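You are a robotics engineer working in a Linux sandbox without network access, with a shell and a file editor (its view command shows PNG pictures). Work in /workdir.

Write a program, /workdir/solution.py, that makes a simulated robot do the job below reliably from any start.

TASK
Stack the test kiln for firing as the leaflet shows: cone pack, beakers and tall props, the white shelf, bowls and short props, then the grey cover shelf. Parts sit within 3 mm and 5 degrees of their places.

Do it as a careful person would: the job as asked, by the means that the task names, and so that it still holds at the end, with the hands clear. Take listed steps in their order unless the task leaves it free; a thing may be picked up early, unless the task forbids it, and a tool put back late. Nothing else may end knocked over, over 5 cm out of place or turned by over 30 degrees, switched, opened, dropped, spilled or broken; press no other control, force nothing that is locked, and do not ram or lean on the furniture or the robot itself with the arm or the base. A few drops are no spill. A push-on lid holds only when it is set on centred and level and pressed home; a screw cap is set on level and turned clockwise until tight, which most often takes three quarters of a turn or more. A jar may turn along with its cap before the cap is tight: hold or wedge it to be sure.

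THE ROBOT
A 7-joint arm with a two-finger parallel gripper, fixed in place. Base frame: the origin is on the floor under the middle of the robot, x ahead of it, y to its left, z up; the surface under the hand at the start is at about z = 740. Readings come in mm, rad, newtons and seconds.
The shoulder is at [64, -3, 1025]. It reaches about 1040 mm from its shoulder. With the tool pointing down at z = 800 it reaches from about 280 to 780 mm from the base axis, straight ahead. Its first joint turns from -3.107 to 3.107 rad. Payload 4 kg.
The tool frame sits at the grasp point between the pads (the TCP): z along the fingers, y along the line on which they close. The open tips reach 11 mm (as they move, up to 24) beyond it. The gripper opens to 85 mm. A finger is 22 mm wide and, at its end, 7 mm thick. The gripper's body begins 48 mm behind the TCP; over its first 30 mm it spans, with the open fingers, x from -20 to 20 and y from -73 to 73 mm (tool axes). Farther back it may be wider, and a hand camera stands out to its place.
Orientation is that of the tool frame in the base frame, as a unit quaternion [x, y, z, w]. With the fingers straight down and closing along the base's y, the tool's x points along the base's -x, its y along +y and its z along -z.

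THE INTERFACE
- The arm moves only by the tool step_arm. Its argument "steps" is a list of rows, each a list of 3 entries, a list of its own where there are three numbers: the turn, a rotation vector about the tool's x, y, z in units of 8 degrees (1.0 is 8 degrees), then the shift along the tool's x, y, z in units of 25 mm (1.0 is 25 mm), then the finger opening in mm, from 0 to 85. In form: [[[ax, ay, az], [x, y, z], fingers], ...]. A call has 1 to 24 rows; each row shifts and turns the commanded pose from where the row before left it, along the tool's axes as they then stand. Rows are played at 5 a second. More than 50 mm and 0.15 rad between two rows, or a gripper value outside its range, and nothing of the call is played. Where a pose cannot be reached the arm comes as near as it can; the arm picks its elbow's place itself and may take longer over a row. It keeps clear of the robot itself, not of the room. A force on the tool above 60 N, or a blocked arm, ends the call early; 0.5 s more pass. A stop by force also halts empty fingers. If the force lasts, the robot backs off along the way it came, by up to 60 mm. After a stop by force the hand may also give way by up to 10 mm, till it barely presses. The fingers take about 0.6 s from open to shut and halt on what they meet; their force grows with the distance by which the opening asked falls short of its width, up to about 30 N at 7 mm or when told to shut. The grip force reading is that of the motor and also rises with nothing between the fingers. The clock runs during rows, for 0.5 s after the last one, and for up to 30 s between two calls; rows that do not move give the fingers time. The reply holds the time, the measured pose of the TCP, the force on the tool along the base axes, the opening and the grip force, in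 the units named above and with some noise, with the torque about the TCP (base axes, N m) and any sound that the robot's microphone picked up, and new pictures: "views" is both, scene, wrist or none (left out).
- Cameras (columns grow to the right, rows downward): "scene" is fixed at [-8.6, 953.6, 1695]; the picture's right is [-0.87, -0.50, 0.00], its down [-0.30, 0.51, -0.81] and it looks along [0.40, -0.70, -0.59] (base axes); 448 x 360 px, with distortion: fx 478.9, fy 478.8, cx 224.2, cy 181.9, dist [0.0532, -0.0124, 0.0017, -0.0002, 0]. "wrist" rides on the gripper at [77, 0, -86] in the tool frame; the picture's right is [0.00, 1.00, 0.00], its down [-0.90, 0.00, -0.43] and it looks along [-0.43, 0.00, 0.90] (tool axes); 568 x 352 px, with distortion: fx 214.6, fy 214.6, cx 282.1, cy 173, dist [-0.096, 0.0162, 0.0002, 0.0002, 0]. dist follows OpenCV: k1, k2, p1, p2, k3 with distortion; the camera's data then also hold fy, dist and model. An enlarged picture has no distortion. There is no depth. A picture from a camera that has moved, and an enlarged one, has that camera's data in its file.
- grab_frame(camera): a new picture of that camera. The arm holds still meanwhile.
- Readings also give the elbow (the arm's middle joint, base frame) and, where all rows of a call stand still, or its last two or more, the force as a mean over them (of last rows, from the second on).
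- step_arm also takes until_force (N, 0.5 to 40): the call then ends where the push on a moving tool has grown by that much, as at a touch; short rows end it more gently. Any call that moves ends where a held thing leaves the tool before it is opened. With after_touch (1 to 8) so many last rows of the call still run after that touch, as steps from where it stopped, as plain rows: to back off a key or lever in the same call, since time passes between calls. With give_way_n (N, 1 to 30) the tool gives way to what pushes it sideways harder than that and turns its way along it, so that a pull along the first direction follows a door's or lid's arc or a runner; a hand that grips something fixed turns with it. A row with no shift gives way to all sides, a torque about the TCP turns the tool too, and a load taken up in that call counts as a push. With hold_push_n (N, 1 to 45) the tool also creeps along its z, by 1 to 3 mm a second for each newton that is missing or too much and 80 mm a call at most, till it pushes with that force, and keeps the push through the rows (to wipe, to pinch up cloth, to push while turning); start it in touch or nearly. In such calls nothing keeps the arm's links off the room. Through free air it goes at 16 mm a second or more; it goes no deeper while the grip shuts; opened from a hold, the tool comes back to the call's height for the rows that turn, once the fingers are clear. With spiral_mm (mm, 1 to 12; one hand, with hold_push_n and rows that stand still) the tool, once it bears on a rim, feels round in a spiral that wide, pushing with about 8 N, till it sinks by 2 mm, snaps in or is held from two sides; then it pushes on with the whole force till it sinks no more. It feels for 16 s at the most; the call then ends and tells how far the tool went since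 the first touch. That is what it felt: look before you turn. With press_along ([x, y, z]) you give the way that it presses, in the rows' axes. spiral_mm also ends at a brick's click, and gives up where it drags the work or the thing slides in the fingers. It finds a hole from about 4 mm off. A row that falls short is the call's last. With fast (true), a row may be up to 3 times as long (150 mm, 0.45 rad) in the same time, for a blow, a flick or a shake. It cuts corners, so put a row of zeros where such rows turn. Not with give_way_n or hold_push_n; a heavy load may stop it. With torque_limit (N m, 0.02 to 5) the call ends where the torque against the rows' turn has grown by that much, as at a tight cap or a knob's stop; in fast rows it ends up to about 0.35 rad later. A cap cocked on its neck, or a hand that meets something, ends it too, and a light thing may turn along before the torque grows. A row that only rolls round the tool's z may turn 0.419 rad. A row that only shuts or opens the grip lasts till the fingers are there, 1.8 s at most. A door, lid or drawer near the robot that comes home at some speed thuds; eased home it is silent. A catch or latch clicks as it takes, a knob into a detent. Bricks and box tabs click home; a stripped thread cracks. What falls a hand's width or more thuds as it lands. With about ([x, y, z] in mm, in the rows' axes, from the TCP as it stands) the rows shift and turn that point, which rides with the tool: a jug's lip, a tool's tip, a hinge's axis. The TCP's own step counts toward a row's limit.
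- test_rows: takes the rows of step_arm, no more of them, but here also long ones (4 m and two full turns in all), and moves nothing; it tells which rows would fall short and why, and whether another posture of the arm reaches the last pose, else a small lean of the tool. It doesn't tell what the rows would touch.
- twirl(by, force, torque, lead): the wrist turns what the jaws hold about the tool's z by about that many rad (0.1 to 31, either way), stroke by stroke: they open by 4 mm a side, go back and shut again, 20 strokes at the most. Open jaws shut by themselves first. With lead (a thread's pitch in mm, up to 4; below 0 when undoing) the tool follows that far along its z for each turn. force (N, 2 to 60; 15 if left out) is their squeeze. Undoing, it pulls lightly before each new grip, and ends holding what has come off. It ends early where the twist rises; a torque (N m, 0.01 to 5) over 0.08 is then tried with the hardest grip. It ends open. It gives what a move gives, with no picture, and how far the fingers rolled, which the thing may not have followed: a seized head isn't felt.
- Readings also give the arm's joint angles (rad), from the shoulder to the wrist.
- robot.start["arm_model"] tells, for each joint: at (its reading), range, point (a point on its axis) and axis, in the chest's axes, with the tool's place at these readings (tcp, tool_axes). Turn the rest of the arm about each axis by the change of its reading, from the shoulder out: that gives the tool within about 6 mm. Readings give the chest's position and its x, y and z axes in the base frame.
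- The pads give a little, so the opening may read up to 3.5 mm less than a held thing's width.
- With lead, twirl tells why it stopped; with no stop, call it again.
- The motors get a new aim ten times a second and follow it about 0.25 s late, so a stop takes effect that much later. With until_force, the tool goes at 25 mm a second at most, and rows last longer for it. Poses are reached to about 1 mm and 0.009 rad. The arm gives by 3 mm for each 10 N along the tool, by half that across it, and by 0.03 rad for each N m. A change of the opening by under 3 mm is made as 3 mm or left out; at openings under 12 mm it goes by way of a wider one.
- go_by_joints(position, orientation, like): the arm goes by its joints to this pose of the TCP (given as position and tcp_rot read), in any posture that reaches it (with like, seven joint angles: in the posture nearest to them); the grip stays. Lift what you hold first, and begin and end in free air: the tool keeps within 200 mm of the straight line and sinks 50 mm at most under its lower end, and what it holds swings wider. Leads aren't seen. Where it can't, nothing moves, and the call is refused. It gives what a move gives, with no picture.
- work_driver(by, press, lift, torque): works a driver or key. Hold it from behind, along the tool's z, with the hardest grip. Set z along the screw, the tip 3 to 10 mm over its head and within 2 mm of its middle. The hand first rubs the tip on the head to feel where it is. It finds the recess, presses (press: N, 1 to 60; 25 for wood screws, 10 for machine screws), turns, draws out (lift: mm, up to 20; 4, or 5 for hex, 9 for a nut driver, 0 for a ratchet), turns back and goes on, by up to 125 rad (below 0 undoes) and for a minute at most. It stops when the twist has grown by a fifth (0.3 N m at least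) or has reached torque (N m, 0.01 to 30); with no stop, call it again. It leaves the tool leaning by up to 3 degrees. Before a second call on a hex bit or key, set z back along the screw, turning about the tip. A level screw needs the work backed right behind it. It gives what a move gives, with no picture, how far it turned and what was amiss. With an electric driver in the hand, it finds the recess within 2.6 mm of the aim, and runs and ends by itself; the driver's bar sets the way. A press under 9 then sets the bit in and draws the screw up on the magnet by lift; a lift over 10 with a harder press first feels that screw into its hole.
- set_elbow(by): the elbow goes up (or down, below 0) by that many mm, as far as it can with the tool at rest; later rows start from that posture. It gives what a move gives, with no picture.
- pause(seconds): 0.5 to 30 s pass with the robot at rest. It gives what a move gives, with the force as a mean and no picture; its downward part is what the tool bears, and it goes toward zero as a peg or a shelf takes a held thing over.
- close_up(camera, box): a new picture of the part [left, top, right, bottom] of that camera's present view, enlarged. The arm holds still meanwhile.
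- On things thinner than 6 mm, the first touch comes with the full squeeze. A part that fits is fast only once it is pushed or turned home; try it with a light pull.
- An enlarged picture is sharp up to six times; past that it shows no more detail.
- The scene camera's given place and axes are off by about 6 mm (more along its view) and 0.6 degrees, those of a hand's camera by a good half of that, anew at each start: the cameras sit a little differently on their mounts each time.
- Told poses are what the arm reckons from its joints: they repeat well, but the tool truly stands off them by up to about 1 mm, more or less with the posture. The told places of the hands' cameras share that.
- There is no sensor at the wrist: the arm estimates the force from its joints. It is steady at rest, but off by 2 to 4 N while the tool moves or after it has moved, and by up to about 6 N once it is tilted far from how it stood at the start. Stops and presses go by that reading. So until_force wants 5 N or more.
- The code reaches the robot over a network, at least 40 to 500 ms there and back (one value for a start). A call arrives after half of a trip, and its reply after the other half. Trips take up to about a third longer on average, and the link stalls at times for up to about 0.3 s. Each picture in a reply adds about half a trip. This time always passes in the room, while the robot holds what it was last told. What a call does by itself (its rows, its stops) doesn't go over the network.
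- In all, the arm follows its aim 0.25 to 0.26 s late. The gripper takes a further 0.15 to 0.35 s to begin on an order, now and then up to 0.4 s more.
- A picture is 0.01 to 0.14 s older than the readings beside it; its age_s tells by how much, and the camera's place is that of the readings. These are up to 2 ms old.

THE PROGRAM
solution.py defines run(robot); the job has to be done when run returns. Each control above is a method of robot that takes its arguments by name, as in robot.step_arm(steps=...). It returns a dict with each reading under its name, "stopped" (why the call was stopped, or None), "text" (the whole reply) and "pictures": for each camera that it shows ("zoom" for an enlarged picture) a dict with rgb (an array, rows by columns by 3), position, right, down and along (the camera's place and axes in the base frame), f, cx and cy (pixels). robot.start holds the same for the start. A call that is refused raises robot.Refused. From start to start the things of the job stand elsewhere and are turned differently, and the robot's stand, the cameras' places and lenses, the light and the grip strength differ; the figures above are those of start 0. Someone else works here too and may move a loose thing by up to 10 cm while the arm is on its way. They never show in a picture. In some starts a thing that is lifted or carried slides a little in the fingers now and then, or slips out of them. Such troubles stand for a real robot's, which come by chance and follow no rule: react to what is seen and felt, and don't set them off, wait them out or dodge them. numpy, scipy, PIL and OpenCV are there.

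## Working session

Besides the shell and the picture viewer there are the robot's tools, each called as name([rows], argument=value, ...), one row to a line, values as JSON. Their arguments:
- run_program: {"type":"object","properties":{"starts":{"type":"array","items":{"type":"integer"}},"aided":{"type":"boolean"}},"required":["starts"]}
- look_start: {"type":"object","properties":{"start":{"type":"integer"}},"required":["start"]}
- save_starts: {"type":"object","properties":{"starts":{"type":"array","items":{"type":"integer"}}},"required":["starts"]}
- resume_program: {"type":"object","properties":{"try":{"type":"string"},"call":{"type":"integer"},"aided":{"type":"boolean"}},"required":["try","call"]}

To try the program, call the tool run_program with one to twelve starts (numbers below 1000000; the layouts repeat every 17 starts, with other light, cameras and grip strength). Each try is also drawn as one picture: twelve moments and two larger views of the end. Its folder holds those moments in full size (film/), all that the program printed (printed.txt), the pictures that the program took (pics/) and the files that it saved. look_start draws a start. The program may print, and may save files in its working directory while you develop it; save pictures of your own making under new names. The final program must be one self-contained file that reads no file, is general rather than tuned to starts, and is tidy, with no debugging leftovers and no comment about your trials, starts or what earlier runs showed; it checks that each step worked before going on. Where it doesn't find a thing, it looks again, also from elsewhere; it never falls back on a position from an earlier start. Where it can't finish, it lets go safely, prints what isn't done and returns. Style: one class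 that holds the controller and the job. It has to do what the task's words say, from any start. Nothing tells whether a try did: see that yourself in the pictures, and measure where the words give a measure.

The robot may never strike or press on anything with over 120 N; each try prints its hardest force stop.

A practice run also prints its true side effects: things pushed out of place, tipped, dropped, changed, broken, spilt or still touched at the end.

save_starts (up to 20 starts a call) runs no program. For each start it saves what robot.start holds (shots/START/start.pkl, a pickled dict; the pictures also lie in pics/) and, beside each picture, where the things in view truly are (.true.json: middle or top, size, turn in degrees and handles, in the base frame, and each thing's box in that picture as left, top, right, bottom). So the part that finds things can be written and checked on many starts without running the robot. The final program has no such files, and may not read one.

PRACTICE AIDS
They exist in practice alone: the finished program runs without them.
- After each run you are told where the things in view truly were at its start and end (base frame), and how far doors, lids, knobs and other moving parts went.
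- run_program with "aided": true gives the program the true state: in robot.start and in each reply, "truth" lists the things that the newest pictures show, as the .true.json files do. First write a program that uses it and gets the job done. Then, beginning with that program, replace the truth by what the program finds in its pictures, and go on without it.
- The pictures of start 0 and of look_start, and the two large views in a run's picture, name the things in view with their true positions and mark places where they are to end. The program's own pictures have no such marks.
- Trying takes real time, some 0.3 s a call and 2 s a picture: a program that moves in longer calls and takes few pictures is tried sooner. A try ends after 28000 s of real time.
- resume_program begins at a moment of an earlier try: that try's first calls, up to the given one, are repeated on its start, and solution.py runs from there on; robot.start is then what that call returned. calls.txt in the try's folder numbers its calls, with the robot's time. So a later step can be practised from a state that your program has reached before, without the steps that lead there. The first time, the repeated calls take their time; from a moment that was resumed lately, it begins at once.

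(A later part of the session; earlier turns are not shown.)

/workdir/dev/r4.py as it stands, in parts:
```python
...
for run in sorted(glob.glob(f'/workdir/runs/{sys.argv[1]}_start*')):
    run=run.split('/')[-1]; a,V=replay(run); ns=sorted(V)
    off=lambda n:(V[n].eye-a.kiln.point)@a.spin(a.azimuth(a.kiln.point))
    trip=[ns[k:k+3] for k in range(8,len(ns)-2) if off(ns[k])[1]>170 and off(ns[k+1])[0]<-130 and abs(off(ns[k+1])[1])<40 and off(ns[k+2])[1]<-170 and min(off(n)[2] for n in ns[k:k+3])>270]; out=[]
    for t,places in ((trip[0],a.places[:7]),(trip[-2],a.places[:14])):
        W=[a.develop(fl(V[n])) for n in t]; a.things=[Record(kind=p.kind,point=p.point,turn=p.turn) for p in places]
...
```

```bash
cd /workdir && cat dev/core.py
```

```text
"""Stacks the test kiln for firing. Lengths are in mm, angles in rad."""
from contextlib import suppress
from types import SimpleNamespace as Record

import cv2
import numpy as np
from scipy.optimize import least_squares
from scipy.spatial.transform import Rotation

DEG = np.pi / 180
UP = np.array([0.0, 0.0, 1.0])
FINGERS_DOWN = np.diag([1.0, -1.0, -1.0])
THIRDS = np.array([0, 120, 240]) * DEG

TABLE_Z = 740.0
TABLE_FRONT, TABLE_BACK, TABLE_HALF = 440.0, 270.0, 685.0
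KILN_HEIGHT, KILN_RADIUS = 60.0, 131.0
COLLAR_CIRCLE, COLLAR_RADIUS, COLLAR_HEIGHT = 76.0, 18.5, 7.0
BEAKER_CIRCLE, BOWL_CIRCLE = 64.0, 68.6
BEAKER_RING = 22.4
BEAKER_PLACES = {"blue beaker": 180 * DEG, "yellow beaker": 60 * DEG, "green beaker": -60 * DEG}
SHELF_HOLE, SPOKE_WIDTH, REST_HEIGHT, REST_RADIUS = 42.2, 16.0, 30.0, 60.0
PACK_SIZE, PACK_EDGE = np.array([44.0, 20.0, 13.3]), 3.2
CONE_PLACES, CONE_PROFILE = (-13, 0, 13), [(5.1, 13.3), (1.5, 45.8)]
LEAFLET_FOOT, LEAFLET_SLANT, LEAFLET_SPAN = 225.0, 33 * DEG, 280.0
# Upright cylinders (x, y, top, radius) in the kiln's frame: its body, collars and feet, its hood and the hood's handle.
FIXTURES = np.array([(0, 0, 0, KILN_RADIUS)]
                    + [(COLLAR_CIRCLE * np.cos(a), COLLAR_CIRCLE * np.sin(a), COLLAR_HEIGHT, COLLAR_RADIUS)
                       for a in THIRDS]
                    + [(x, y, 6 - KILN_HEIGHT, 18) for x in (-105, 105) for y in (-105, 105)]
                    + [(260, -540, 192, 141)] + [(107, y, 120, 22) for y in (-570, -550, -530, -510)])

# A profile is a list of (radius, height); a fallen part lies on one of its stretches.
# A colour is a range of hue in degrees and a least saturation.
BEAKER = dict(shape="round", height=58.0, radius=23.0, hold=13.0, lies_on=[1],
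              profile=[(18, 0), (20.8, 11), (23, 58), (19.2, 58)])
PROP = dict(shape="round", radius=13.0, hold=14.0, lies_on=[1], colour=(60, 82, 0.2))
SHELF = dict(shape="shelf", height=9.0, radius=95.0, colour=None)
KINDS = {
    "cone pack": Record(shape="pack", height=46.0, radius=24.0, colour=(43, 70, 0.2)),
    "blue beaker": Record(colour=(195, 255, 0.1), **BEAKER),
    "yellow beaker": Record(colour=(76, 100, 0.2), **BEAKER),
    "green beaker": Record(colour=(105, 180, 0.07), **BEAKER),
    "tall prop": Record(height=74.0, profile=[(7.3, 1.8), (13, 0.8), (13, 72.6), (7.3, 72.2)], **PROP),
    "white shelf": Record(**SHELF),
    "bowl": Record(shape="round", height=32.0, radius=23.0, hold=10.0, lies_on=[1, 0], colour=(15, 55, 0.17),
                   profile=[(15.1, 0), (21.9, 11.6), (23, 32), (19.3, 32)]),
    "short prop": Record(height=50.0, profile=[(7.3, 1.8), (13, 0.8), (13, 48.6), (7.3, 48.2)], **PROP),
    "grey shelf": Record(**SHELF),
}
PARTS = (["cone pack", *BEAKER_PLACES] + ["tall prop"] * 3 + ["white shelf"]
         + ["bowl"] * 3 + ["short prop"] * 3 + ["grey shelf"])
GOOD_FIT, FAIR_FIT, SURE_FIT = 0.6, 0.7, 0.87
# Where a held part is aimed, from its place.
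AIM = np.array([-0.5, 0.0, -0.3])
# Rounds of camera places over the table, in the kiln's frame: (x, y) and the height.
SURVEYS = [([(-110, -300), (-110, 0), (-110, 280), (110, 230), (110, 0), (110, -270)], 330),
           ([(40, -470), (-200, -440), (-220, -150), (-220, 150),
             (-200, 440), (40, 450), (150, 130), (150, -130)], 300)]


class KilnStacker:
    """Controller and job.

    A hand pose is (x, y, z, yaw, roll, lean): the hand camera stands out toward yaw, and lean swings the
    fingertips toward that side. A thing (a part that has been seen) and a place each have a kind, a point
    (the middle of the underside) and a turn (a rotation matrix) in the base frame.
    """

    def __init__(self, robot):
        self.robot = robot
        self.reading = robot.start
        self.opening = 85.0
        self.begun = False
        self.held = None
        self.things = []
        self.refuted = []
        self.failed_grips = []
        self.looked_under = []
        self.rests = []
        self.places = []
        self.kiln = None
        self.table = TABLE_Z
        self.mount = np.zeros(6)
        self.cast = np.zeros(2)
        self.models = {name: self.edge_model(kind) for name, kind in KINDS.items()}
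        self.grips = {(name, turning): self.ways_to_hold(name, turning) for name in KINDS for turning in (False, True)}
        model = robot.start["arm_model"]
        joints = np.array(model["point"])
        self.shoulder = np.array([*joints[0, :2], joints[1, 2]]) + robot.start["chest position"]
        self.upper_arm = np.linalg.norm(joints[3] - joints[1])
        self.forearm = np.linalg.norm(joints[5] - joints[3])
        self.hand_length = np.linalg.norm(model["tcp"] - joints[5])
        self.lens = robot.start["pictures"]["wrist"]
        turn = self.measured_turn()
        self.eye = (self.lens["position"] - np.array(self.reading["position"])) @ turn
        self.eye_axes = self.picture_axes(self.lens) @ turn

    # ---- geometry ----

    @staticmethod
    def wrap(angle):
        return (angle + np.pi) % (2 * np.pi) - np.pi

    @staticmethod
    def apart(one, other):
        """The level distance between points."""
        return np.linalg.norm(np.asarray(one)[..., :2] - np.asarray(other)[..., :2], axis=-1)

    @staticmethod
    def heading(angle):
        return np.stack([np.cos(angle), np.sin(angle), np.zeros_like(angle)], -1)

    @staticmethod
    def spin(angle):
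        return Rotation.from_rotvec(angle * UP).as_matrix()

    @staticmethod
    def turn_of(pose):
        return Rotation.from_euler("ZXY", np.asarray(pose)[..., 3:] * [1, 1, -1]).as_matrix() @ FINGERS_DOWN

    @staticmethod
    def in_base(frame, points):
        """Points given in the frame of a thing or a place, in the base frame."""
        return points[..., :3] @ frame.turn.T + frame.point

    def azimuth(self, point):
        return np.arctan2(point[..., 1] - self.shoulder[1], point[..., 0] - self.shoulder[0])

    def pose_of(self, point, turn):
        outward = self.azimuth(point)
        yaw = outward + self.wrap(np.arctan2(turn[..., 0, 1], -turn[..., 1, 1]) - outward)
        roll, lean = np.arcsin(np.clip(-turn[..., 2, 1], -1, 1)), np.arctan2(turn[..., 2, 0], -turn[..., 2, 2])
        return np.concatenate([point, np.stack([yaw, roll, lean], -1)], -1)

    def measured_turn(self):
        return Rotation.from_quat(self.reading["tcp_rot"]).as_matrix()

    def pose(self):
        return self.pose_of(np.array(self.reading["position"]), self.measured_turn())

    @staticmethod
    def raised(pose, by):
        return pose + np.array([0, 0, by, 0, 0, 0])

    # ---- what the arm reaches and what the hand would touch ----

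    def wrist(self, poses):
        return poses[..., :3] - self.hand_length * self.turn_of(poses)[..., 2] - self.shoulder

    def stretch(self, load):
        """The least and the greatest distance from shoulder to wrist; a shelf is too heavy for a straight arm."""
        heavy = load is not None and KINDS[load.kind].shape == "shelf"
        return 275.0, self.upper_arm + self.forearm - (27 if heavy else 7)

    def reachable(self, poses, load=None):
        """Whether the arm takes these poses with its elbow up and its joints off their stops."""
        turn, wrist = self.turn_of(poses), self.wrist(poses)
        least, most = self.stretch(load)
        span = np.linalg.norm(wrist, axis=-1)
        outward = self.heading(np.arctan2(wrist[..., 1], wrist[..., 0]))
        dip = np.arccos(np.clip((span**2 + self.forearm**2 - self.upper_arm**2) / (2 * span * self.forearm), -1, 1))
        pitch = (np.arcsin(wrist[..., 2] / span) - dip)[..., None]
        forearm = np.cos(pitch) * outward + np.sin(pitch) * UP
        bend = np.arccos(np.clip((forearm * turn[..., 2]).sum(-1), -1, 1))
        hinge = np.cross(forearm, turn[..., 2]) / np.maximum(np.sin(bend), 1e-6)[..., None]
        return ((span > least - 1) & (span < most + 1) & (bend > 0.3) & (bend < 1.95)
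                & ((hinge * np.cross(UP, outward)).sum(-1) > -0.2)
                & ((hinge * turn[..., 1]).sum(-1) < 0.87))

    def within_reach(self, poses):
        """The poses, shifted level toward or away from the shoulder as far as the arm's length demands."""
        wrist = self.wrist(poses)
        flat = np.linalg.norm(wrist[..., :2], axis=-1)
        spans = self.stretch(self.held and self.held.thing)
        low, high = (np.sqrt(np.maximum(span**2 - wrist[..., 2] ** 2, 0)) for span in spans)
        poses = poses.copy()
        poses[..., :2] += wrist[..., :2] * (np.clip(flat, low, high) / flat - 1)[..., None]
        return poses

    @staticmethod
    def tip(opening):
        """How far the fingertips reach beyond the TCP: they swing on links of 57.5 mm."""
        return np.sqrt(57.5**2 - (opening / 2 - 5.7) ** 2) - 33.0

    def hand_shape(self, opening):
        """Balls (x, y, z, radius) in the tool frame that cover the hand and the wrist."""
        tip, gap = self.tip(opening), opening / 2
        half = [(x, gap + y, tip - back, 0) for back in (0, 9, 18, 27, 36)
                for x, y in ((-11, 0), (11, 0), (-11, 7.5), (11, 7.5),
                             (-7, 7.5 + back / 4.5), (0, 7.5 + back / 4.5), (7, 7.5 + back / 4.5))]
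        half += [(x, gap + y, tip - back, 8) for x in (-12, 0, 12) for y, back in ((8, 45), (17, 47), (25, 51))]
        half += [(x, y, z, 10) for x in (-7, 7)
                 for y, z in np.linspace((gap + 25, tip - 51), (50 + gap / 3, -88), 4)[1:]]
        half += [(x, y, -58, 10) for x in (-10, 10) for y in (8, 24)]
        half += [(-48, 11, z, 18) for z in (-92, -115)] + [(62, y, -155, 28) for y in (10, 28)]
        half = np.array(half, float)
        middle = [(0, 0, -100, 40), (83, 0, -98, 25), (58, 0, -115, 18)]
        middle += [(0, 0, z, 49) for z in (-140, -180, -220, -260, -310)]
        return np.vstack([half, half * [1, -1, 1, 1], middle])

    def outline(self, thing):
        """Balls (x, y, z, radius) in the thing's own frame that cover it."""
        kind = KINDS[thing.kind]
        if kind.shape == "pack":
            return np.array([(x, 0, 6, 13) for x in (-13, 0, 13)]
                            + [(x, 0, z, 5) for x in (-13, 0, 13) for z in (22, 32, 42)], float)
        if kind.shape == "shelf":
            rim = self.heading(np.arange(0, 360, 10) * DEG)
            return np.vstack([np.column_stack([rim * r + UP, np.full(len(rim), 8)]) for r in (88, 62, 35)])
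        rim = self.heading(np.arange(0, 360, 30) * DEG) * (kind.radius - 3)
        return np.vstack([np.column_stack([rim + z * UP, np.full(len(rim), 3)])
                          for z in np.linspace(3, kind.height - 3, 4)])

    def obstacles(self, without=None):
        """Upright cylinders (x, y, top, radius, bottom) for all that stands on the table, but for this thing and,
        if it is a shelf, the hollow rest under it."""
        if self.kiln is None:
            return np.array([[0.0, 0.0, self.table, 0.0, 0.0]])
        posts = [(*self.in_base(self.kiln, post), post[3], 0) for post in FIXTURES]
        shelf = without is not None and KINDS[without.kind].shape == "shelf"
        posts += [(*rest, 0) for rest in self.rests if not shelf or self.apart(without.point, rest) > REST_RADIUS]
        posts += [post for thing in self.things if thing is not without for post in self.cylinders(thing)]
        return np.array(posts)

    def cylinders(self, thing):
        kind = KINDS[thing.kind]
        if kind.shape == "pack" or not self.upright(thing):
            balls = self.outline(thing)
            middles = self.in_base(thing, balls)
            return [(x, y, z + radius, radius, z - radius) for (x, y, z), radius in zip(middles, balls[:, 3])]
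        top = thing.point[2] + kind.height
        collars = self.in_base(thing, COLLAR_CIRCLE * self.heading(THIRDS))
        return [(*thing.point[:2], top, kind.radius, thing.point[2])] + [
            (x, y, top + COLLAR_HEIGHT, COLLAR_RADIUS, top) for x, y, _ in collars if thing.kind == "white shelf"]

    def carried(self, poses, balls):
        return np.einsum("nij,kj->nki", self.turn_of(poses), balls[:, :3]) + poses[:, None, :3]

    def lowest(self, poses, balls):
        return (self.carried(poses, balls)[..., 2] - balls[:, 3]).min(1)

    def clearance(self, poses, balls, without=None, ground=-np.inf):
        """For each pose, the least distance from the balls that ride on the tool to all that rises above the ground."""
        posts = self.obstacles(without).astype(np.float32)
        points = self.carried(poses, balls)
        x, y, z = np.moveaxis(points.astype(np.float32), -1, 0)
        gap = np.full_like(z, 1e3)
        if self.kiln is not None:
            behind = (points - self.kiln.point) @ self.kiln.turn
            board = (LEAFLET_FOOT - behind[..., 0]) * np.cos(LEAFLET_SLANT) + (z - self.table) * np.sin(LEAFLET_SLANT)
            gap = np.maximum(board, abs(behind[..., 1]) - LEAFLET_SPAN)
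        for px, py, top, radius, _ in posts[posts[:, 2] > ground + 2.5]:
            beside, above = np.hypot(x - px, y - py) - radius, z - top
            distance = np.where((beside > 0) & (above > 0), np.hypot(beside, above), np.maximum(beside, above))
            gap = np.minimum(gap, distance)
        return (gap - balls[:, 3]).min(1)

    def moving_shape(self):
        balls = self.hand_shape(self.opening if self.held is None else self.held.width)
        if self.held is None:
            return balls
        load = self.outline(self.held.thing)
        load[:, :3] = load[:, :3] @ self.held.turn.T + self.held.point
        return np.vstack([balls, load])

    # ---- moving ----

    def play(self, poses, **options):
        """Plays the poses as rows; tells whether all of them ran."""
        for first in range(0, len(poses), 24):
            point, turn = np.array(self.reading["position"]), self.measured_turn()
            rows = []
            for pose in poses[first:first + 24]:
                goal = self.turn_of(pose)
                swing = Rotation.from_matrix(turn.T @ goal).as_rotvec() / (8 * DEG)
                rows.append([swing.tolist(), (turn.T @ (pose[:3] - point) / 25).tolist(), float(self.opening)])
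                point, turn = pose[:3], goal
            self.reading = self.robot.step_arm(steps=rows, **options)
            if self.reading["stopped"]:
                return False
        return True

    @staticmethod
    def pace(path, step):
        """Poses along the path, one for each row, that start and end gently and rest at the end."""
        legs = np.diff(path, axis=0)
        rows = np.maximum(np.linalg.norm(legs[:, :3], axis=1) / step, np.linalg.norm(legs[:, 3:], axis=1) / 0.125)
        along = np.concatenate([[0], np.cumsum(rows + 1e-9)])
        count = int(np.ceil(along[-1])) + 1
        strides = np.minimum(np.minimum(np.arange(1, count + 1), np.arange(count, 0, -1)) / 2, 1)
        marks = np.concatenate([np.cumsum(strides) / strides.sum(), [1, 1]]) * along[-1]
        return np.column_stack([np.interp(marks, along, column) for column in path.T])
< truncated lines 294-319 >
... > 0)] -= 3 * DEG * lean
        self.note('sweep', across, np.linspace(start, goal, 30)) #DEV
        return across

    def route(self, goal):
        """A path to the goal: up, round the shoulder at the lowest height that clears everything, and down."""
        start, balls = self.pose(), self.moving_shape()
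        without = self.held and self.held.thing
        across = self.sweep(start, goal)
        slope = across[:, 2].copy()
        ceiling = np.full(len(across), self.table + KINDS["tall prop"].height)
        for thing in self.on_kiln():
            over = self.apart(across, self.kiln.point) < KILN_RADIUS + 40
            ceiling = np.maximum(ceiling, self.span(thing)[1] * over * (thing is not without))
        for height in np.arange(slope.min(), slope.max() + 400, 10):
            across[:, 2] = np.maximum(slope, height)
            poses = self.within_reach(across)
            if ((self.lowest(poses, balls) - ceiling).min() > 12
                    and self.clearance(poses, balls, without).min() > (27 if self.held else 18)):
                break
        up, down = np.linspace(start, across[0], 8), np.linspace(across[-1], goal, 8)
        path = self.within_reach(np.vstack([up, across, down]))
        path[0], path[-1] = start, goal
        return path

    def travel(self, goal):
        """Goes to the goal over all that stands in the way; tells whether the hand got there."""
        for attempt in range(3):
            if self.held and not self.holds():
                return False
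            joints = self.reading["joint angles"]
            if attempt == 2 or (joints[5] < -0.5 and not self.held):
                self.unfold()
            elif abs(joints[2]) > 0.8:
                self.reading = self.robot.set_elbow(by=300)
            arrived = self.play(self.pace(self.route(goal), 32.0 if self.held else 44.0))
            if arrived and self.near(self.pose(), goal, 10, 0.08):
                return not self.held or self.holds()
        return False

    def near(self, pose, other, shift, turn):
        return np.linalg.norm(pose[:3] - other[:3]) < shift and np.linalg.norm(self.wrap(pose[3:] - other[3:])) < turn

    def descend(self, goal, height):
        """Lines up at this height over the goal and goes down to it, or until the hand meets something."""
        path = np.array([self.pose(), self.raised(goal, height), goal])
        return self.play(self.pace(path, 5.0), until_force=12) and self.settle(goal)

    def rise(self, by, step=10.0):
        return self.straight(self.within_reach(self.raised(self.pose(), by)), step)

    def holds(self):
        return self.reading["width"] > self.held.width - 6

    def fingers(self, opening):
        self.opening = opening
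        self.reading = self.robot.step_arm(steps=[[[0, 0, 0], [0, 0, 0], float(opening)]] * 3)

    def unfold(self):
        """Takes the arm, high over the table, to its plain posture: elbow up, wrist bent down, camera outward."""
        outward = float(np.clip(self.azimuth(self.pose()), -0.5, 0.5))
        self.rise(max(0, self.table + 400 - self.pose()[2]), 40)
        for reach, height, lean in ((460, 440, 0), (570, 400, 50), (570, 410, 45), (480, 500, 25)):
            x, y, _ = self.shoulder + reach * self.heading(outward)
            goal = np.array([x, y, self.table + height, outward, 0, lean * DEG])
            orientation = Rotation.from_matrix(self.turn_of(goal)).as_quat()
            try:
                self.reading = self.robot.go_by_joints(position=goal[:3].tolist(), orientation=orientation.tolist(),
                                                       like=[outward, 0.3, 0.0, 1.2, 0.0, 1.6, 0.0])
                return
            except self.robot.Refused:
                self.straight(goal, until_force=20)

    # ---- the hand camera ----

    @staticmethod
    def picture_axes(picture):
        left, _, right = np.linalg.svd([picture["right"], picture["down"], picture["along"]])
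        return left @ right

    def eye_pose(self, eye, yaw, lean, roll=0.0):
        """The hand pose that puts the camera at eye."""
        pose = np.array([*eye, yaw, roll, lean])
        pose[:3] -= self.turn_of(pose) @ self.eye
        return self.within_reach(pose)

    def look(self, points=None):
        """A picture from where the hand stands, enlarged on these points if there are any."""
        height, width = self.lens["rgb"].shape[:2]
        box = [0, 0, width, height]
        if points is not None:
            local = ((points - self.reading["position"]) @ self.measured_turn() - self.eye) @ self.eye_axes.T
            flat = local[:, :2] / np.maximum(local[:, 2:], 20)
            flat /= 1 - self.lens["dist"][0] * (flat**2).sum(1, keepdims=True)
            pixels = flat * self.lens["f"] + [self.lens["cx"], self.lens["cy"]]
            low = np.clip(pixels.min(0) - 6, 0, [width - 60, height - 40])
            box = [*low, *np.clip(pixels.max(0) + 6, low + [60, 40], [width, height])]
        reply = self.robot.close_up(camera="wrist", box=[int(edge) for edge in box])
        picture = reply["pictures"]["zoom"]
        axes = self.picture_axes(picture)
        turn = axes.T @ self.eye_axes
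        return self.develop(Record(rgb=picture["rgb"].astype(np.float32), eye=np.array(picture["position"]), axes=axes,
                                   f=picture["f"], middle=np.array([picture["cx"], picture["cy"]]) - 0.5,
                                   tcp=np.array(self.reading["position"]), turn=turn, width=self.reading["width"]))

    def camera(self, view, mount=None):
        """Where the camera truly stood, and its axes."""
        mount = self.mount if mount is None else mount
        return view.eye + mount[:3] @ view.axes, Rotation.from_rotvec(mount[3:]).as_matrix() @ view.axes

    def project(self, view, points, mount=None):
        eye, axes = self.camera(view, mount)
        local = (points - eye) @ axes.T
        return local[..., :2] / np.maximum(local[..., 2:], 1) * view.f + view.middle

    @staticmethod
    def sample(image, pixels, outside=0.0):
        grid = pixels.astype(np.float32).reshape(-1, pixels.shape[-2], 2)
        values = cv2.remap(image, grid[..., 0], grid[..., 1], cv2.INTER_LINEAR, borderValue=(outside,) * 4)
        return values.reshape(pixels.shape[:-1] + image.shape[2:])

    def visible(self, view, image, points):
        """The image's values at those of the points that the hand does not hide."""
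        pixels = self.project(view, points)
        return self.sample(image, pixels)[self.sample(view.clear, pixels) > 0.9]

    @staticmethod
    def blank(image, pixels):
        """Sets the image to zero within the hull of these pixels."""
        cv2.fillConvexPoly(image, cv2.convexHull(np.clip(pixels, -9000, 9000).astype(np.int32)), 0)

    def unhidden(self, view):
        """1 where the hand does not hide the picture."""
        mask = np.ones(view.rgb.shape[:2], np.float32)
        tip, gap = self.tip(view.width), view.width / 2
        blocks = [[(x, y, z) for x in (-24, 24) for y in (-80, 80) for z in (-46, -60)]]
        for side in (-1, 1):
            blocks.append([(x, side * (gap + y), tip + z) for x in (-12.5, 12.5)
                           for y, z in ((-1.5, 1.5), (9, 1.5), (17, -38), (-1.5, -38))])
            blocks.append([(x, side * (gap + y), tip + z) for x in (-21, 21)
                           for y, z in ((0, -36), (30, -38), (38, -75), (-gap / 2, -75))])
        for block in blocks:
            self.blank(mask, self.project(view, np.array(block) @ view.turn.T + view.tcp))
        return mask

    @staticmethod
    def grid(corner, size, z, cell):
        """Points on the level plane at z; rows run along x and columns along y."""
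        x, y = np.meshgrid(*(corner[i] + np.arange(0, size[i], cell) for i in (0, 1)), indexing="ij")
        return np.stack([x, y, np.full_like(x, z)], -1)

    def floor_plan(self, view, image, corner, size, z, cell):
        """The image as it falls on the level plane at z."""
        return self.sample(image, self.project(view, self.grid(corner, size, z, cell)))

    @staticmethod
    def ring_mean(plan, inner, outer, cell):
        """At each cell, the mean of the plan between two radii."""
        reach = int(np.ceil(outer / cell)) + 1
        radius = np.hypot(*np.mgrid[-reach:reach + 1, -reach:reach + 1]) * cell
        kernel = np.clip(np.minimum(radius - inner, outer - radius) / cell + 0.5, 0, 1).astype(np.float32)
        return cv2.filter2D(plan, -1, kernel / kernel.sum(), borderType=cv2.BORDER_CONSTANT)

    def circle(self, radius, z=0.0, centre=(0, 0, 0), count=48):
        """Points on a level circle and the outward directions there."""
        outward = self.heading(np.arange(count) * 2 * np.pi / count)
        return centre + outward * radius + z * UP, outward

    # ---- the kiln ----

    def find_kiln(self, view):
        """The kiln floor, roughly: a pale, warm disc with a blue, a yellow and a green ring."""
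        corner, size, cell = np.array([250.0, -900.0]), (800, 1800), 4.0
        floor = self.table + KILN_HEIGHT
        plan = self.floor_plan(view, view.rgb * view.clear[..., None], corner, size, floor, cell)
        pale = plan[..., :2].mean(-1) / np.median(plan[plan.min(-1) > 0])
        pale = np.clip((pale - 1.15) / 0.25, 0, 1).astype(np.float32)
        score = (np.minimum(self.ring_mean(pale, -9, 45, cell), self.ring_mean(pale, 98, 122, cell))
                 - self.ring_mean(pale, 136, 160, cell))
        if score.max() < 0.5:
            return None
        return np.array([*(corner + cell * np.array(np.unravel_index(score.argmax(), score.shape))), floor])

    def orient_kiln(self, view, centre):
        """The floor's pose from its three painted rings."""
        cell, corner = 1.0, centre[:2] - 130
        plan = np.log(self.floor_plan(view, view.rgb, corner, (260, 260), centre[2], cell) + 8)
        tints = {"blue beaker": plan[..., 2] - plan[..., 0], "green beaker": plan[..., 1] - plan[..., 0],
                 "yellow beaker": plan[..., 0] - plan[..., 2]}
        scores = {}
        for name, tint in tints.items():
            beside = np.maximum(self.ring_mean(tint, 14, 18, cell), self.ring_mean(tint, 27, 31, cell))
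            scores[name] = cv2.dilate(self.ring_mean(tint, 20.5, 24.5, cell) - beside, np.ones((3, 3)))
        yaws = np.arange(0, 360, 1.5) * DEG
        shifts = np.mgrid[-24:25, -24:25].reshape(2, -1).T
        total = []
        for name, bearing in BEAKER_PLACES.items():
            cells = np.rint(130 + shifts + BEAKER_CIRCLE * self.heading(yaws + bearing)[:, None, :2]).astype(int)
            total.append(np.sqrt(np.maximum(scores[name][cells[..., 0], cells[..., 1]], 0)))
        total = np.mean(total, 0) + np.min(total, 0)
        yaw, shift = np.unravel_index(total.argmax(), total.shape)
        if total.max() < 0.4:
            return None
        return Record(point=centre + [*shifts[shift], 0], turn=self.spin(yaws[yaw]))

    def painted_rings(self, view, reach):
        """Points of the kiln's painted rings: in the kiln's frame, the way across there, and the pixels."""
        rings = [self.circle(BEAKER_RING, 0, self.heading(a) * BEAKER_CIRCLE) for a in BEAKER_PLACES.values()]
        points, across = (np.vstack(part) for part in zip(*rings))
        offsets = np.arange(-reach, reach + 0.1, 0.2)
        pixels = self.project(view, self.in_base(self.kiln, points[:, None] + offsets[:, None] * across[:, None]))
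        colours = self.sample(view.rgb, pixels)
        paint = np.linalg.norm(colours - np.median(colours, 1, keepdims=True), axis=-1)
        weights = np.maximum(paint - paint.max(1, keepdims=True) / 2, 0)
        good = ((self.sample(view.clear, pixels).min(1) > 0.9) & (paint.max(1) > 20)
                & ((weights > 0).sum(1) < 26))
        found = (weights[good, :, None] * pixels[good]).sum(1) / weights[good].sum(1)[:, None]
        return points[good], across[good], found

    def calibrate(self, views):
        """Fits the kiln's pose and the way the camera sits on its mount to the painted rings in all views."""
        values = np.array([*self.mount, *self.kiln.point, Rotation.from_matrix(self.kiln.turn).as_rotvec()[2]])
        for reach in (12, 9, 6, 6):
            marks = [self.painted_rings(view, reach) for view in views]
            if sum(len(mark[0]) > 40 for mark in marks) < 3:
                return False

            def misfit(x):
                errors = [x[:3] / 25, x[3:6] * 25, [(x[8] - TABLE_Z - KILN_HEIGHT) / 25]]
                for view, (points, across, pixels) in zip(views, marks):
                    eye, axes = self.camera(view, x[:6])
                    rays = np.column_stack([(pixels - view.middle) / view.f, np.ones(len(pixels))]) @ axes
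                    seen = (eye + rays * ((x[8] - eye[2]) / rays[:, 2:]) - x[6:9]) @ self.spin(x[9])
                    errors.append((np.linalg.norm(seen - points + BEAKER_RING * across, axis=1) - BEAKER_RING) / 3)
                return np.concatenate(errors)

            fit = least_squares(misfit, values, loss="soft_l1", f_scale=0.15, x_scale="jac")
            values = fit.x
            self.mount = values[:6]
            self.kiln = Record(point=values[6:9], turn=self.spin(values[9]))
        self.table = values[8] - KILN_HEIGHT
        return 3 * np.median(abs(fit.fun)) < 0.5

    def measure_kiln(self):
        """Finds the kiln, calibrates the camera on it and takes the colour cast from the grey table round it."""
        for side in (0, -250, 250, -450, 450):
            eye = np.array([self.shoulder[0] + 520, self.pose()[1] * 0.5 + side, self.table + 560])
            self.travel(self.eye_pose(eye, 0.0, 18 * DEG))
            overview = self.look()
            centre = self.find_kiln(overview)
            if centre is None:
                continue
            rim = self.circle(110, 0, centre)[0]
            views = []
            outward = self.azimuth(centre)
            for shift, height, yaw, lean in ((0, 250, 0, 22), (130, 270, 0, 15), (-130, 270, 0, 15), (0, 240, -95, 8),
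                                             (0, 210, 0, 0), (0, 240, 95, 8), (0, 200, 0, 38)):
                yaw, lean = outward + yaw * DEG, lean * DEG
                slant = np.tan(21 * DEG - lean) * self.heading(yaw)
                eye = centre + height * (UP + slant) + shift * self.heading(outward + np.pi / 2)
                self.travel(self.eye_pose(eye, yaw, lean))
                views.append(self.look(rim))
            self.kiln = self.orient_kiln(views[0], centre)
            if self.kiln is not None and self.calibrate(views):
                table = np.vstack([self.circle(radius, -KILN_HEIGHT, centre)[0] for radius in (170, 200, 230)])
                self.cast = np.median(self.chroma(self.visible(overview, overview.rgb, table)), 0)
                return True
            self.kiln, self.mount, self.table = None, np.zeros(6), TABLE_Z
        return False

    #SEE
```

```bash
cd /workdir && cat dev/see.py
```

```text
    # ---- the parts' shapes ----

    @staticmethod
    def loft(rings, painted):
        """Points on the edges of the surface through these closed rings. Each row holds the point, the way along
        the edge, the normals on its two sides, whether it is a crease and whether it has the part's colour."""
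        rings = np.array(rings, float)
        ahead = np.roll(rings, -1, axis=1)
        normals = np.cross(ahead[1:] - rings[:-1], rings[1:] - ahead[:-1])
        normals /= np.linalg.norm(normals, axis=-1, keepdims=True)
        rows = []
        for i, j in np.ndindex(len(rings) - 2, rings.shape[1]):
            edges = [(ahead[i + 1, j], normals[i, j], i in (0, len(rings) - 3))]
            if i + 3 < len(rings):
                edges.append((rings[i + 2, j], normals[i + 1, j - 1], False))
            for end, beside, outermost in edges:
                start, normal = rings[i + 1, j], normals[i + 1, j]
                count, crease = int(np.ceil(np.linalg.norm(end - start) / 4.2)), outermost or beside @ normal < 0.75
                step = (end - start) / count
                rows += [[*(start + step * (k + 0.5)), *step, *beside, *normal, crease, painted] for k in range(count)]
        return np.array(rows)

    def edge_model(self, kind):
        def solid(rings, painted=True):
            first, last = ((ring + ring.mean(0)) / 2 for ring in (rings[0], rings[-1]))
            return self.loft([first, *rings, last], painted)

        if kind.shape == "round":
            return solid([self.circle(radius * 1.002, z, count=36)[0] for radius, z in kind.profile])
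        if kind.shape == "pack":
            bearings = (np.arange(4)[:, None] * 90 + [0, 30, 60, 90]).ravel() * DEG
            core = np.repeat([(1, 1, 0), (-1, 1, 0), (-1, -1, 0), (1, -1, 0)], 4, axis=0) * (PACK_SIZE / 2 - PACK_EDGE)
            base = [core + PACK_EDGE * np.cos(a) * self.heading(bearings)
                    + (PACK_SIZE[2] / 2 + np.sign(a) * (PACK_SIZE[2] / 2 - PACK_EDGE) + PACK_EDGE * np.sin(a)) * UP
                    for a in np.array([-75, -45, -15, 15, 45, 75]) * DEG]
            base = [base[0] * [0.01, 0.01, 1], *base, base[-1] * [0.01, 0.01, 1]]
            corners = self.heading(THIRDS - np.pi / 2)
            cones = [solid([corners * radius + (x, 0, z) for radius, z in CONE_PROFILE], False) for x in CONE_PLACES]
            return np.vstack([solid(base), *cones])
        edge = np.arcsin(SPOKE_WIDTH / 2 / SHELF_HOLE)
        window = np.vstack([SHELF_HOLE * self.heading(np.linspace(120 * DEG - edge, edge, 16)),
                            SPOKE_WIDTH / np.sqrt(3) * self.heading(60 * DEG)])
        wider = 2 * window - window.mean(0)
        top = kind.height * UP
        rings = np.array([wider, window, window + top, wider + top])
        disc = solid([self.circle(kind.radius, z, count=72)[0] for z in (0, kind.height)], False)
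        return np.vstack([disc, *(self.loft(rings @ self.spin(a).T, False) for a in THIRDS)])

    def edge_points(self, thing):
        return self.in_base(thing, self.models[thing.kind])

    # ---- seeing the parts ----

    @staticmethod
    def chroma(rgb):
        red, green, blue = np.moveaxis(np.log(rgb + 6), -1, 0)
        return np.stack([red - green, (red + green) / 2 - blue], -1)

    def develop(self, view):
        """Adds to a picture what the search for parts works on."""
        smooth = cv2.GaussianBlur(view.rgb, (0, 0), np.clip(view.f / 400, 0.5, 1.3))
        tint = (self.chroma(smooth) - self.cast).astype(np.float32)
        view.tone, view.clear, view.colours = np.log(smooth + 12), self.unhidden(view), {}
        view.hue = np.degrees(np.arctan2(tint[..., 1], tint[..., 0])) % 360
        view.saturation = np.linalg.norm(tint, axis=-1)
        return view

    @staticmethod
    def colour(view, name):
        """How much each pixel has the colour of this kind of part."""
        if name not in view.colours:
            low, high, pale = KINDS[name].colour or (-9, 369, 1e-9)
            view.colours[name] = (np.clip((view.saturation / pale - 1) / 0.75, 0, 1)
                                  * np.clip(np.minimum(view.hue - low, high - view.hue) / 4 + 0.6, 0, 1))
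        return view.colours[name]

    def contrast(self, view, pixels, step):
        return np.linalg.norm(self.sample(view.tone, pixels + step) - self.sample(view.tone, pixels - step), axis=-1)

    def polarity(self, view, name, pixels, outward):
        """1 at edges that may be the outline of a part of this kind; little where its colour is stronger outside."""
        inside, outside = (self.sample(self.colour(view, name), side) * self.sample(view.saturation, side)
                           for side in (pixels - outward, pixels + outward))
        return np.clip(((inside + 0.05) / (outside + 0.05) - 0.55) / 0.3, 0.1, 1)

    def in_sight(self, points, eye, posts):
        """Whether none of the upright cylinders stands between these points and the camera above them."""
        rays, offsets = (eye - points)[:, None], posts[:, :2] - points[:, None, :2]
        enter, leave = (np.clip((z - points[:, 2:]) / np.maximum(rays[..., 2], 1), 0, 1)
                        for z in (posts[:, 4], posts[:, 2] - 2))
        nearest = np.clip((offsets * rays[..., :2]).sum(-1) / ((rays[..., :2] ** 2).sum(-1) + 1e-6), enter, leave)
        return ~((leave > enter) & (self.apart(offsets, nearest[..., None] * rays) < posts[:, 3])).any(1)

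    def contour(self, thing, view, posts):
        """The thing's edges that the camera sees: points in the base frame, the way outward across them in the picture,
        their lengths as seen, and the pixels to a millimetre."""
        model, eye = self.models[thing.kind], self.camera(view)[0]
        sight = (eye - thing.point) @ thing.turn - model[:, :3]
        front, back = ((model[:, k:k + 3] * sight).sum(1) > 0 for k in (6, 9))
        shown = (front != back) | (front & (model[:, 12] > 0))
        model, outline = model[shown], (front != back)[shown]
        points = self.in_base(thing, model)
        along, outward = (self.project(view, points + way @ thing.turn.T) - self.project(view, points)
                          for way in (model[:, 3:6], model[:, 6:9] + model[:, 9:12]))
        length = np.linalg.norm(along, axis=1) + 1e-6
        across = along[:, ::-1] * [1, -1] / length[:, None]
        across[(across * outward).sum(1) < 0] *= -1
        scale = view.f / max((thing.point - eye) @ view.axes[2], 40)
        length = np.minimum(length / scale, 5)
        return Record(points=points, across=across, painted=model[:, 13] > 0, outline=outline, scale=scale,
                      length=length, weight=length * self.in_sight(points, eye, posts))

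    def likeness(self, thing, views, posts, shifts=np.zeros((1, 3)), slack=1.3):
        """For each shift of the thing, the share of its contour that shows as an edge of its colour, and how many
        whole views of it that share rests on."""
        found, seen = np.zeros(len(shifts)), np.zeros(len(shifts))
        for view in views:
            edges = self.contour(thing, view, posts)
            pixels = self.project(view, edges.points + shifts[:, None])
            telling = np.where(edges.painted, 1, 0.25)
            weight = telling * edges.weight * self.sample(view.clear, pixels) / (telling @ edges.length)
            if not weight.any():
                continue
            step, colour = edges.across * max(1.2, slack * edges.scale), self.colour(view, thing.kind)
            sharp = np.minimum(self.contrast(view, pixels, step) / 0.3, 1)
            inside, outside = self.sample(colour, pixels - step), self.sample(colour, pixels + step)
            painted = np.where(edges.outline, inside * self.polarity(view, thing.kind, pixels, step),
                               np.maximum(inside, outside))
            found += (weight * sharp * np.where(edges.painted, painted, 1)).sum(1)
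            seen += weight.sum(1)
        return found / (seen + 0.05), seen

    def coloured_share(self, thing, views):
        """The share of the thing's visible surface that has its colour, and how much of the surface that is."""
        model, posts = self.models[thing.kind], self.obstacles(thing)
        points = self.edge_points(thing)
        found = seen = 0.0
        for view in views:
            eye, pixels = self.camera(view)[0], self.project(view, points)
            facing = ((model[:, 9:12] @ thing.turn.T) * (eye - points)).sum(1) > 0.3 * np.linalg.norm(eye - thing.point)
            weight = facing * model[:, 13] * self.in_sight(points, eye, posts) * self.sample(view.clear, pixels)
            found, seen = found + weight @ self.sample(self.colour(view, thing.kind), pixels), seen + weight.sum()
        return found / (seen + 1), seen / len(model)

    @staticmethod
    def shifted(thing, twist, pivot):
        turn = Rotation.from_rotvec(twist[3:]).as_matrix()
        return Record(kind=thing.kind, point=pivot + turn @ (thing.point - pivot) + twist[:3], turn=turn @ thing.turn)

    def refine(self, thing, views, posts, freedom, pivot=None, prior=None):
        """Fits the thing's contour to the edges in the pictures. Each row of freedom is a way in which it may
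        differ from its pose so far: a shift and a turn about the pivot, as large as is to be expected."""
        pivot = thing.point if pivot is None else pivot
        amounts = np.zeros(len(freedom)) if prior is None else prior
        fitted = self.shifted(thing, amounts @ freedom, pivot)
        for reach in (3.0, 2.0, 1.2, 0.8):
            slopes, gaps, weights = [], [], []
            for view in views:
                edges = self.contour(fitted, view, posts)
                span = max(1.6, reach * edges.scale)
                offsets = np.linspace(-span, span, 25)
                pixels = self.project(view, edges.points)
                lines = pixels[:, None] + offsets[:, None] * edges.across[:, None]
                step = edges.across[:, None] * 0.8
                polarity = self.polarity(view, thing.kind, lines, 2.5 * step)
                contrast = self.contrast(view, lines, step)
                contrast *= np.where((edges.outline & edges.painted)[:, None], polarity, 1)
                best = (contrast * (1 - 0.6 * (offsets / span) ** 2)).argmax(1)[:, None]
                peak = np.maximum(contrast - 0.7 * np.take_along_axis(contrast, best, 1), 1e-9)
                peak *= abs(offsets - offsets[best]) < 2
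                moves = freedom[:, None, :3] + np.cross(freedom[:, None, 3:], edges.points - pivot)
                slope = ((self.project(view, edges.points + 0.01 * moves) - pixels) * edges.across).sum(-1).T * 100
                blur = np.hypot(0.5, 0.15 * edges.scale)
                slopes.append(slope / blur)
                gaps.append((peak * offsets).sum(1) / peak.sum(1) / blur)
                sharp = np.clip(contrast.max(1) / 0.15 - 0.2, 0, 1)
                weights.append(edges.weight / 12 * self.sample(view.clear, lines).min(1) * sharp)
            slopes, gaps, weights = np.vstack(slopes), np.concatenate(gaps), np.concatenate(weights)
            change = np.zeros(len(freedom))
            for _ in range(5):
                trusted = slopes.T * (weights / (1 + ((gaps - slopes @ change) / (1.2 * reach)) ** 2))
                change = np.linalg.solve(trusted @ slopes + np.eye(len(freedom)), trusted @ gaps - amounts)
            amounts = amounts + change
            fitted = self.shifted(thing, amounts @ freedom, pivot)
        return fitted

    def postures(self, name, fallen):
        """The ways in which a part stands, or lies when it has fallen: its turn and its height over the ground."""
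        kind, yaws = KINDS[name], np.arange(0, 360, 15) * DEG
        if not fallen:
            return [(self.spin(yaw), 0.0) for yaw in yaws[:{"round": 1, "pack": 12, "shelf": 8}[kind.shape]]]
        tips, lying = [Rotation.from_euler("x", np.pi / 2).as_matrix()], []
        if kind.shape == "round":
            walls = [np.subtract(kind.profile[wall + 1], kind.profile[wall]) for wall in kind.lies_on]
            tips = [Rotation.from_euler("y", np.arctan2(rise, flare)).as_matrix() for flare, rise in walls]
        for tipped in tips:
            lift = -(self.models[name][:, :3] @ tipped[2]).min()
            lying += [(self.spin(yaw) @ tipped, lift) for yaw in yaws]
        if "prop" in name:
            return lying[:12]
        return lying + [(FINGERS_DOWN, kind.height)] * (kind.shape == "round")

    @staticmethod
    def resting(name, spot, turn, lift):
        """A part in this posture with its middle over the spot."""
        return Record(kind=name, point=spot + lift * UP - turn[:, 2] * [1, 1, 0] * KINDS[name].height / 2, turn=turn)

    @staticmethod
    def middle(thing):
        return thing.point + thing.turn[:, 2] * KINDS[thing.kind].height / 2

    def best_fit(self, guesses, views, posts, reach, loose=False):
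        """The guess that fits the pictures best once it is shifted by up to reach and refined, with its likeness.
        A loose thing may also be tilted or stand higher or lower."""
        steps = np.linspace(-reach, reach, 2 * int(np.ceil(reach / 3)) + 1)
        shifts = np.stack(np.meshgrid(steps, steps, 0), -1).reshape(-1, 3)
        rough = []
        for guess in guesses:
            share, seen = self.likeness(guess, views, posts, shifts, 2.0)
            share *= np.minimum(seen / (0.7 * seen.max() + 1e-6), 1)
            point = guess.point + shifts[share.argmax()]
            rough.append((share.max(), Record(kind=guess.kind, point=point, turn=guess.turn)))
        fits = []
        for _, guess in sorted(rough, key=lambda pair: -pair[0])[:3]:
            spins = KINDS[guess.kind].shape != "round" or abs(guess.turn[2, 2]) < 0.9
            freedom = np.diag([4, 4, 6 * loose, 0.15 * loose, 0.15 * loose, 0.15 * spins])
            fit = self.refine(guess, views, posts, freedom, self.middle(guess))
            fit.likeness, fit.seen = (value[0] for value in self.likeness(fit, views, posts))
            fits.append(fit)
        return max(fits, key=lambda fit: self.likeness(fit, views, posts, slack=0.8)[0][0] + 0.02 * self.upright(fit))

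    def on_table(self, points):
        local = (points - self.kiln.point) @ self.kiln.turn
        back = np.where(abs(local[..., 1]) < LEAFLET_SPAN, LEAFLET_FOOT, TABLE_BACK)
        return (local[..., 0] > -TABLE_FRONT) & (local[..., 0] < back) & (abs(local[..., 1]) < TABLE_HALF)

    def plans(self, views, images, z, centre, half, cell):
        """The mean of one image from each view on the level plane at z, where the hand does not hide it."""
        corner, size = centre[:2] - half, 2 * np.asarray(half)
        seen = sum(self.floor_plan(view, view.clear, corner, size, z, cell) for view in views)
        total = sum(self.floor_plan(view, view.clear * image, corner, size, z, cell)
                    for view, image in zip(views, images))
        return total / np.maximum(seen, 0.5), seen, self.grid(corner, size, z, cell)

    @staticmethod
    def peaks(score, cells, least, apart, count):
        spots = []
        while len(spots) < count and score.max() > least:
            spots.append(cells[np.unravel_index(score.argmax(), score.shape)])
            score = np.where(np.linalg.norm(cells - spots[-1], axis=-1) < apart, -np.inf, score)
        return spots

    def supports(self):
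        """The level surfaces that small parts come to rest on, highest first: middle and radius."""
        shelves = [(thing.point + KINDS[thing.kind].height * UP, KINDS[thing.kind].radius)
                   for thing in self.things if KINDS[thing.kind].shape == "shelf"]
        levels = shelves + [(self.kiln.point, KILN_RADIUS), (self.kiln.point - KILN_HEIGHT * UP, TABLE_HALF * 1.5)]
        return sorted(levels, key=lambda level: -level[0][2])

    def coloured_spots(self, name, views):
        """Spots on the supports where the colour of this kind of part stands out, and no known part explains it."""
        shapes = [self.edge_points(thing) for thing in self.things]
        shapes.append(np.vstack([self.circle(KILN_RADIUS, z, self.kiln.point)[0] for z in (0, 20 - KILN_HEIGHT)]))
        spots, vivid = [], 4 * KINDS[name].colour[2]
        for centre, radius in self.supports():
            images = [self.colour(view, name) * np.minimum(view.saturation / vivid, 2) for view in views]
            for view, image in zip(views, images):
                for shape in shapes:
                    if shape[:, 2].max() > centre[2] + 5:
                        self.blank(image, self.project(view, shape))
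            half = np.minimum(radius, [TABLE_FRONT, TABLE_HALF])
            share, seen, cells = self.plans(views, images, centre[2] + 11, centre, half, 3.0)
            score = self.ring_mean(share, -9, 12, 3.0) - self.ring_mean(share, 45, 60, 3.0)
            score *= np.minimum(0.6 + 0.2 * seen, 1) * (self.on_table(cells) & (self.apart(cells, centre) < radius))
            if radius > KILN_RADIUS:
                for *foot, taken in [(*self.kiln.point, KILN_RADIUS), *self.rests]:
                    score *= self.apart(cells, foot) > taken
            spots += [spot - 11 * UP for spot in self.peaks(score, cells, 0.25, 26, 18)]
        return sorted(spots, key=lambda spot: spot[2])

    def shelf_spots(self, views, heights):
        """Spots at these heights over the table where the pictures show a pale disc with a darker middle."""
        scores, grids, images = [], [], [view.tone.mean(-1) for view in views]
        for z in self.table + np.array(heights):
            light, seen, cells = self.plans(views, images, z + 9, self.kiln.point, [TABLE_FRONT, TABLE_HALF], 3.0)
            light = np.where(seen > 0.5, light, np.median(light[seen > 0.5]))
            hole, inner, outer, beyond = (self.ring_mean(light, *radii, 3.0)
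                                          for radii in ((18, 38), (47, 62), (78, 90), (100, 112)))
            scores.append(np.minimum(inner - hole, 2 * (outer - beyond)) * self.on_table(cells))
            grids.append(cells - 9 * UP)
        return self.peaks(np.array(scores), np.array(grids), 0.08, 100, 3)

    def find_shelves(self, views):
        """Looks for missing shelves where they lie level, on a rest or on props, and then at any height and tilt."""
        level = [turn for turn, _ in self.postures("white shelf", False)]
        tilted = [Rotation.from_rotvec(tilt * DEG * axis).as_matrix() @ turn for turn in level
                  for tilt in (12, 25) for axis in self.heading(np.arange(0, 360, 45) * DEG)]
        rounds = [([REST_HEIGHT], level), ([KILN_HEIGHT + 100], level), (range(10, 130, 10), level + tilted)]
        fits = []
        for heights, turns in rounds:
            if not any(KINDS[name].shape == "shelf" for name in self.missing()):
                return
            for spot in self.shelf_spots(views, heights):
                guesses = [Record(kind="white shelf", point=spot, turn=turn) for turn in turns]
                fit = self.best_fit(guesses, views, self.obstacles(), 9, loose=turns is not level)
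                if fit.likeness < GOOD_FIT or turns is not level:
                    fit = self.best_fit([fit], views, self.obstacles(), 9, loose=True)
                fit.kind = self.shelf_kind(fit, views)
                if self.merit(fit) > 0.8:
                    self.admit(fit)
                elif self.merit(fit) > GOOD_FIT:
                    fits.append(fit)
        for fit in sorted(fits, key=self.merit, reverse=True):
            self.admit(fit)

    def overlaps(self, thing):
        """Whether the thing would reach into the kiln's body or into a known part."""
        points = self.edge_points(thing) - self.kiln.point
        if ((np.linalg.norm(points[:, :2], axis=1) < KILN_RADIUS - 4) & (points[:, 2] < -10)).any():
            return True
        balls = self.in_base(thing, self.outline(thing))[:, None]
        return any(np.linalg.norm(balls - self.in_base(other, self.outline(other)), axis=-1).min() < 3.5
                   or np.linalg.norm(self.middle(thing) - self.middle(other)) < 20 for other in self.things)

    def missing(self):
        return [name for name in KINDS if sum(thing.kind == name for thing in self.things) < PARTS.count(name)]

    def find_parts(self, views, least=0.0):
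        """Adds to the known things the missing ones that the pictures show with this merit at least."""
        self.find_shelves(views)
        for fit in self.candidates(views, fallen=False):
            if self.merit(fit) > SURE_FIT:
                self.admit(fit)
        for postures in [(False, True)] if self.begun else [(False,), (True,)]:
            fits = [fit for fallen in postures for fit in self.candidates(views, fallen)]
            for fit in sorted(fits, key=self.merit, reverse=True):
                if self.merit(fit) > least:
                    self.admit(fit)

    def candidates(self, views, fallen):
        """Fits of a standing or a fallen part at each spot that has the colour of a missing one."""
        for colour in dict.fromkeys(KINDS[name].colour for name in self.missing() if KINDS[name].colour):
            names = [name for name in KINDS if KINDS[name].colour == colour]
            for spot in self.coloured_spots(names[0], views):
                if not set(names) & set(self.missing()):
                    break
                posts, probe = self.obstacles(), Record(kind=names[0], point=spot, turn=np.eye(3))
                ranks = [np.linalg.norm(view.eye - spot) / 1000 - self.likeness(probe, [view], posts)[1][0]
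                         for view in views]
                guesses = [self.resting(name, spot, *way) for name in names for way in self.postures(name, fallen)]
                yield self.best_fit(guesses, [views[index] for index in np.argsort(ranks)[:3]], posts, 21)

    def merit(self, fit):
        """How far a fit can be trusted: less if little of it is seen, or if a closer look has refuted its like."""
        wrong = sum(other.kind == fit.kind and np.linalg.norm(self.middle(other) - self.middle(fit)) < 12
                    for other in self.refuted)
        return fit.likeness - 0.15 * max(1.7 - fit.seen, 0) - 0.15 * wrong

    def shelf_kind(self, shelf, views):
        """Tells the shelves apart by how light they are against the table, allowing that white clips in a glare."""
        face = self.in_base(shelf, self.circle(55, 9)[0])
        around = self.circle(190, self.table - shelf.point[2], shelf.point)[0]
        ratios = []
        for view in views:
            lights = [self.visible(view, view.tone, points).mean(-1) for points in (face, around)]
            if min(map(len, lights)) > 12:
                ratios.append(np.median(lights[0]) - min(np.median(lights[1]), np.log(140)))
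        return "white shelf" if ratios and np.median(ratios) > 0.47 else "grey shelf"

    def admit(self, fit):
        """Takes a good fit among the known things. What has fallen or turns up late still wants a closer look."""
        if (fit.likeness > GOOD_FIT and fit.seen > 0.3 and fit.kind in self.missing()
                and not self.overlaps(fit) and not self.covered(fit)):
            fit.place, fit.doubted = None, False
            fit.inspected = self.upright(fit) and fit.kind != "cone pack" and not self.begun
            self.things.append(fit)
            on_rest = KINDS[fit.kind].shape == "shelf" and abs(fit.point[2] - self.table - REST_HEIGHT) < 4
            if on_rest and not self.begun and all(self.apart(fit.point, rest) > 2 * REST_RADIUS for rest in self.rests):
                self.rests.append((*fit.point, REST_RADIUS))
        self.note('admit', fit, any(fit is t for t in self.things)) #DEV
```

```bash
cd /workdir && sed -i "s|    run=run.split('/')\[-1\]; a,V=replay(run); ns=sorted(V)|    run=run.split('/')[-1]; a,V=replay(run); ns=sorted(V)|; s|for t,places in ((trip\[0\],a.places\[:7\]),(trip\[-2\],a.places\[:14\])):|for t,places in ([(trip[0],a.places[:7])]+([(trip[-2],a.places[:14])] if len(trip)>2 else [])):|" dev/r4.py && python3 dev/r4.py 042; sed -n 290,322p dev/core.py
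```

```text
042_start138 3 cone pack 0.3mm (0.77) 0.4deg; tall prop 0.6mm (0.85); short prop 0.4mm (0.84)
042_start139 3 cone pack 1.2mm (0.79) -0.2deg; tall prop 0.8mm (0.91); short prop 0.5mm (0.91)
042_start140 3 cone pack 1.7mm (0.82) 0.6deg; tall prop 0.7mm (0.91); short prop 0.8mm (0.93)
042_start141 1 cone pack 1.1mm (0.76) -0.5deg; tall prop 0.5mm (0.94)
042_start142 3 cone pack 0.6mm (0.80) -0.5deg; tall prop 0.9mm (0.91); short prop 0.7mm (0.86)
042_start143 3 cone pack 0.6mm (0.80) -0.1deg; tall prop 0.7mm (0.93); short prop 1.8mm (0.93)
042_start144 3 cone pack 0.2mm (0.77) 0.1deg; tall prop 0.6mm (0.93); short prop 0.5mm (0.93)
042_start145 3 cone pack 0.2mm (0.87) -0.1deg; tall prop 1.0mm (0.95); short prop 0.8mm (0.94)
042_start146 4 cone pack 0.3mm (0.70) -0.7deg; tall prop 0.6mm (0.92); short prop 1.9mm (0.89)
042_start147 3 cone pack 0.2mm (0.80) -0.3deg; tall prop 1.2mm (0.93); short prop 0.3mm (0.96)
042_start148 3 cone pack 0.3mm (0.86) -0.3deg; tall prop 0.5mm (0.93); short prop 0.4mm (0.89)
042_start149 3 cone pack 1.3mm (0.81) 0.3deg; tall prop 0.1mm (0.93); short prop 0.6mm (0.93)
        count = int(np.ceil(along[-1])) + 1
        strides = np.minimum(np.minimum(np.arange(1, count + 1), np.arange(count, 0, -1)) / 2, 1)
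        marks = np.concatenate([np.cumsum(strides) / strides.sum(), [1, 1]]) * along[-1]
        return np.column_stack([np.interp(marks, along, column) for column in path.T])

    def straight(self, goal, step=25.0, **options):
        path = self.within_reach(np.linspace(self.pose(), goal, 12))
        path[0], path[-1] = self.pose(), goal
        return self.play(self.pace(path, step), **options)

    def settle(self, goal):
        for _ in range(2):
            error = self.pose() - goal
            if np.linalg.norm(error[:3]) < 1.0 and np.linalg.norm(error[3:]) < 0.012:
                break
            if np.linalg.norm(error[:3]) > 15 or not self.play(np.array([goal + error / 3] * 3)):
                return False
        return np.linalg.norm(self.pose()[:3] - goal[:3]) < 3

    def sweep(self, start, goal):
        """Poses round the shoulder from start to goal. They lean less where the wrist would else flip over."""
        across = np.linspace(start, goal, 30)
        reach = np.linspace(self.apart(start, self.shoulder), self.apart(goal, self.shoulder), 30)
        bearing = np.linspace(self.azimuth(start), self.azimuth(goal), 30)
        across[:, :2] = self.shoulder[:2] + reach[:, None] * self.heading(bearing)[:, :2]
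        between, lean = across[1:-1], np.eye(6)[5]
        margins = np.outer(8 * DEG * np.sin(np.linspace(0, np.pi, len(between))), lean)
        for _ in range(20):
            probes = self.within_reach(self.raised(between + margins, 40))
            between[~self.reachable(probes) & (between[:, 5] > 0)] -= 3 * DEG * lean
        self.note('sweep', across, np.linspace(start, goal, 30)) #DEV
        return across
```

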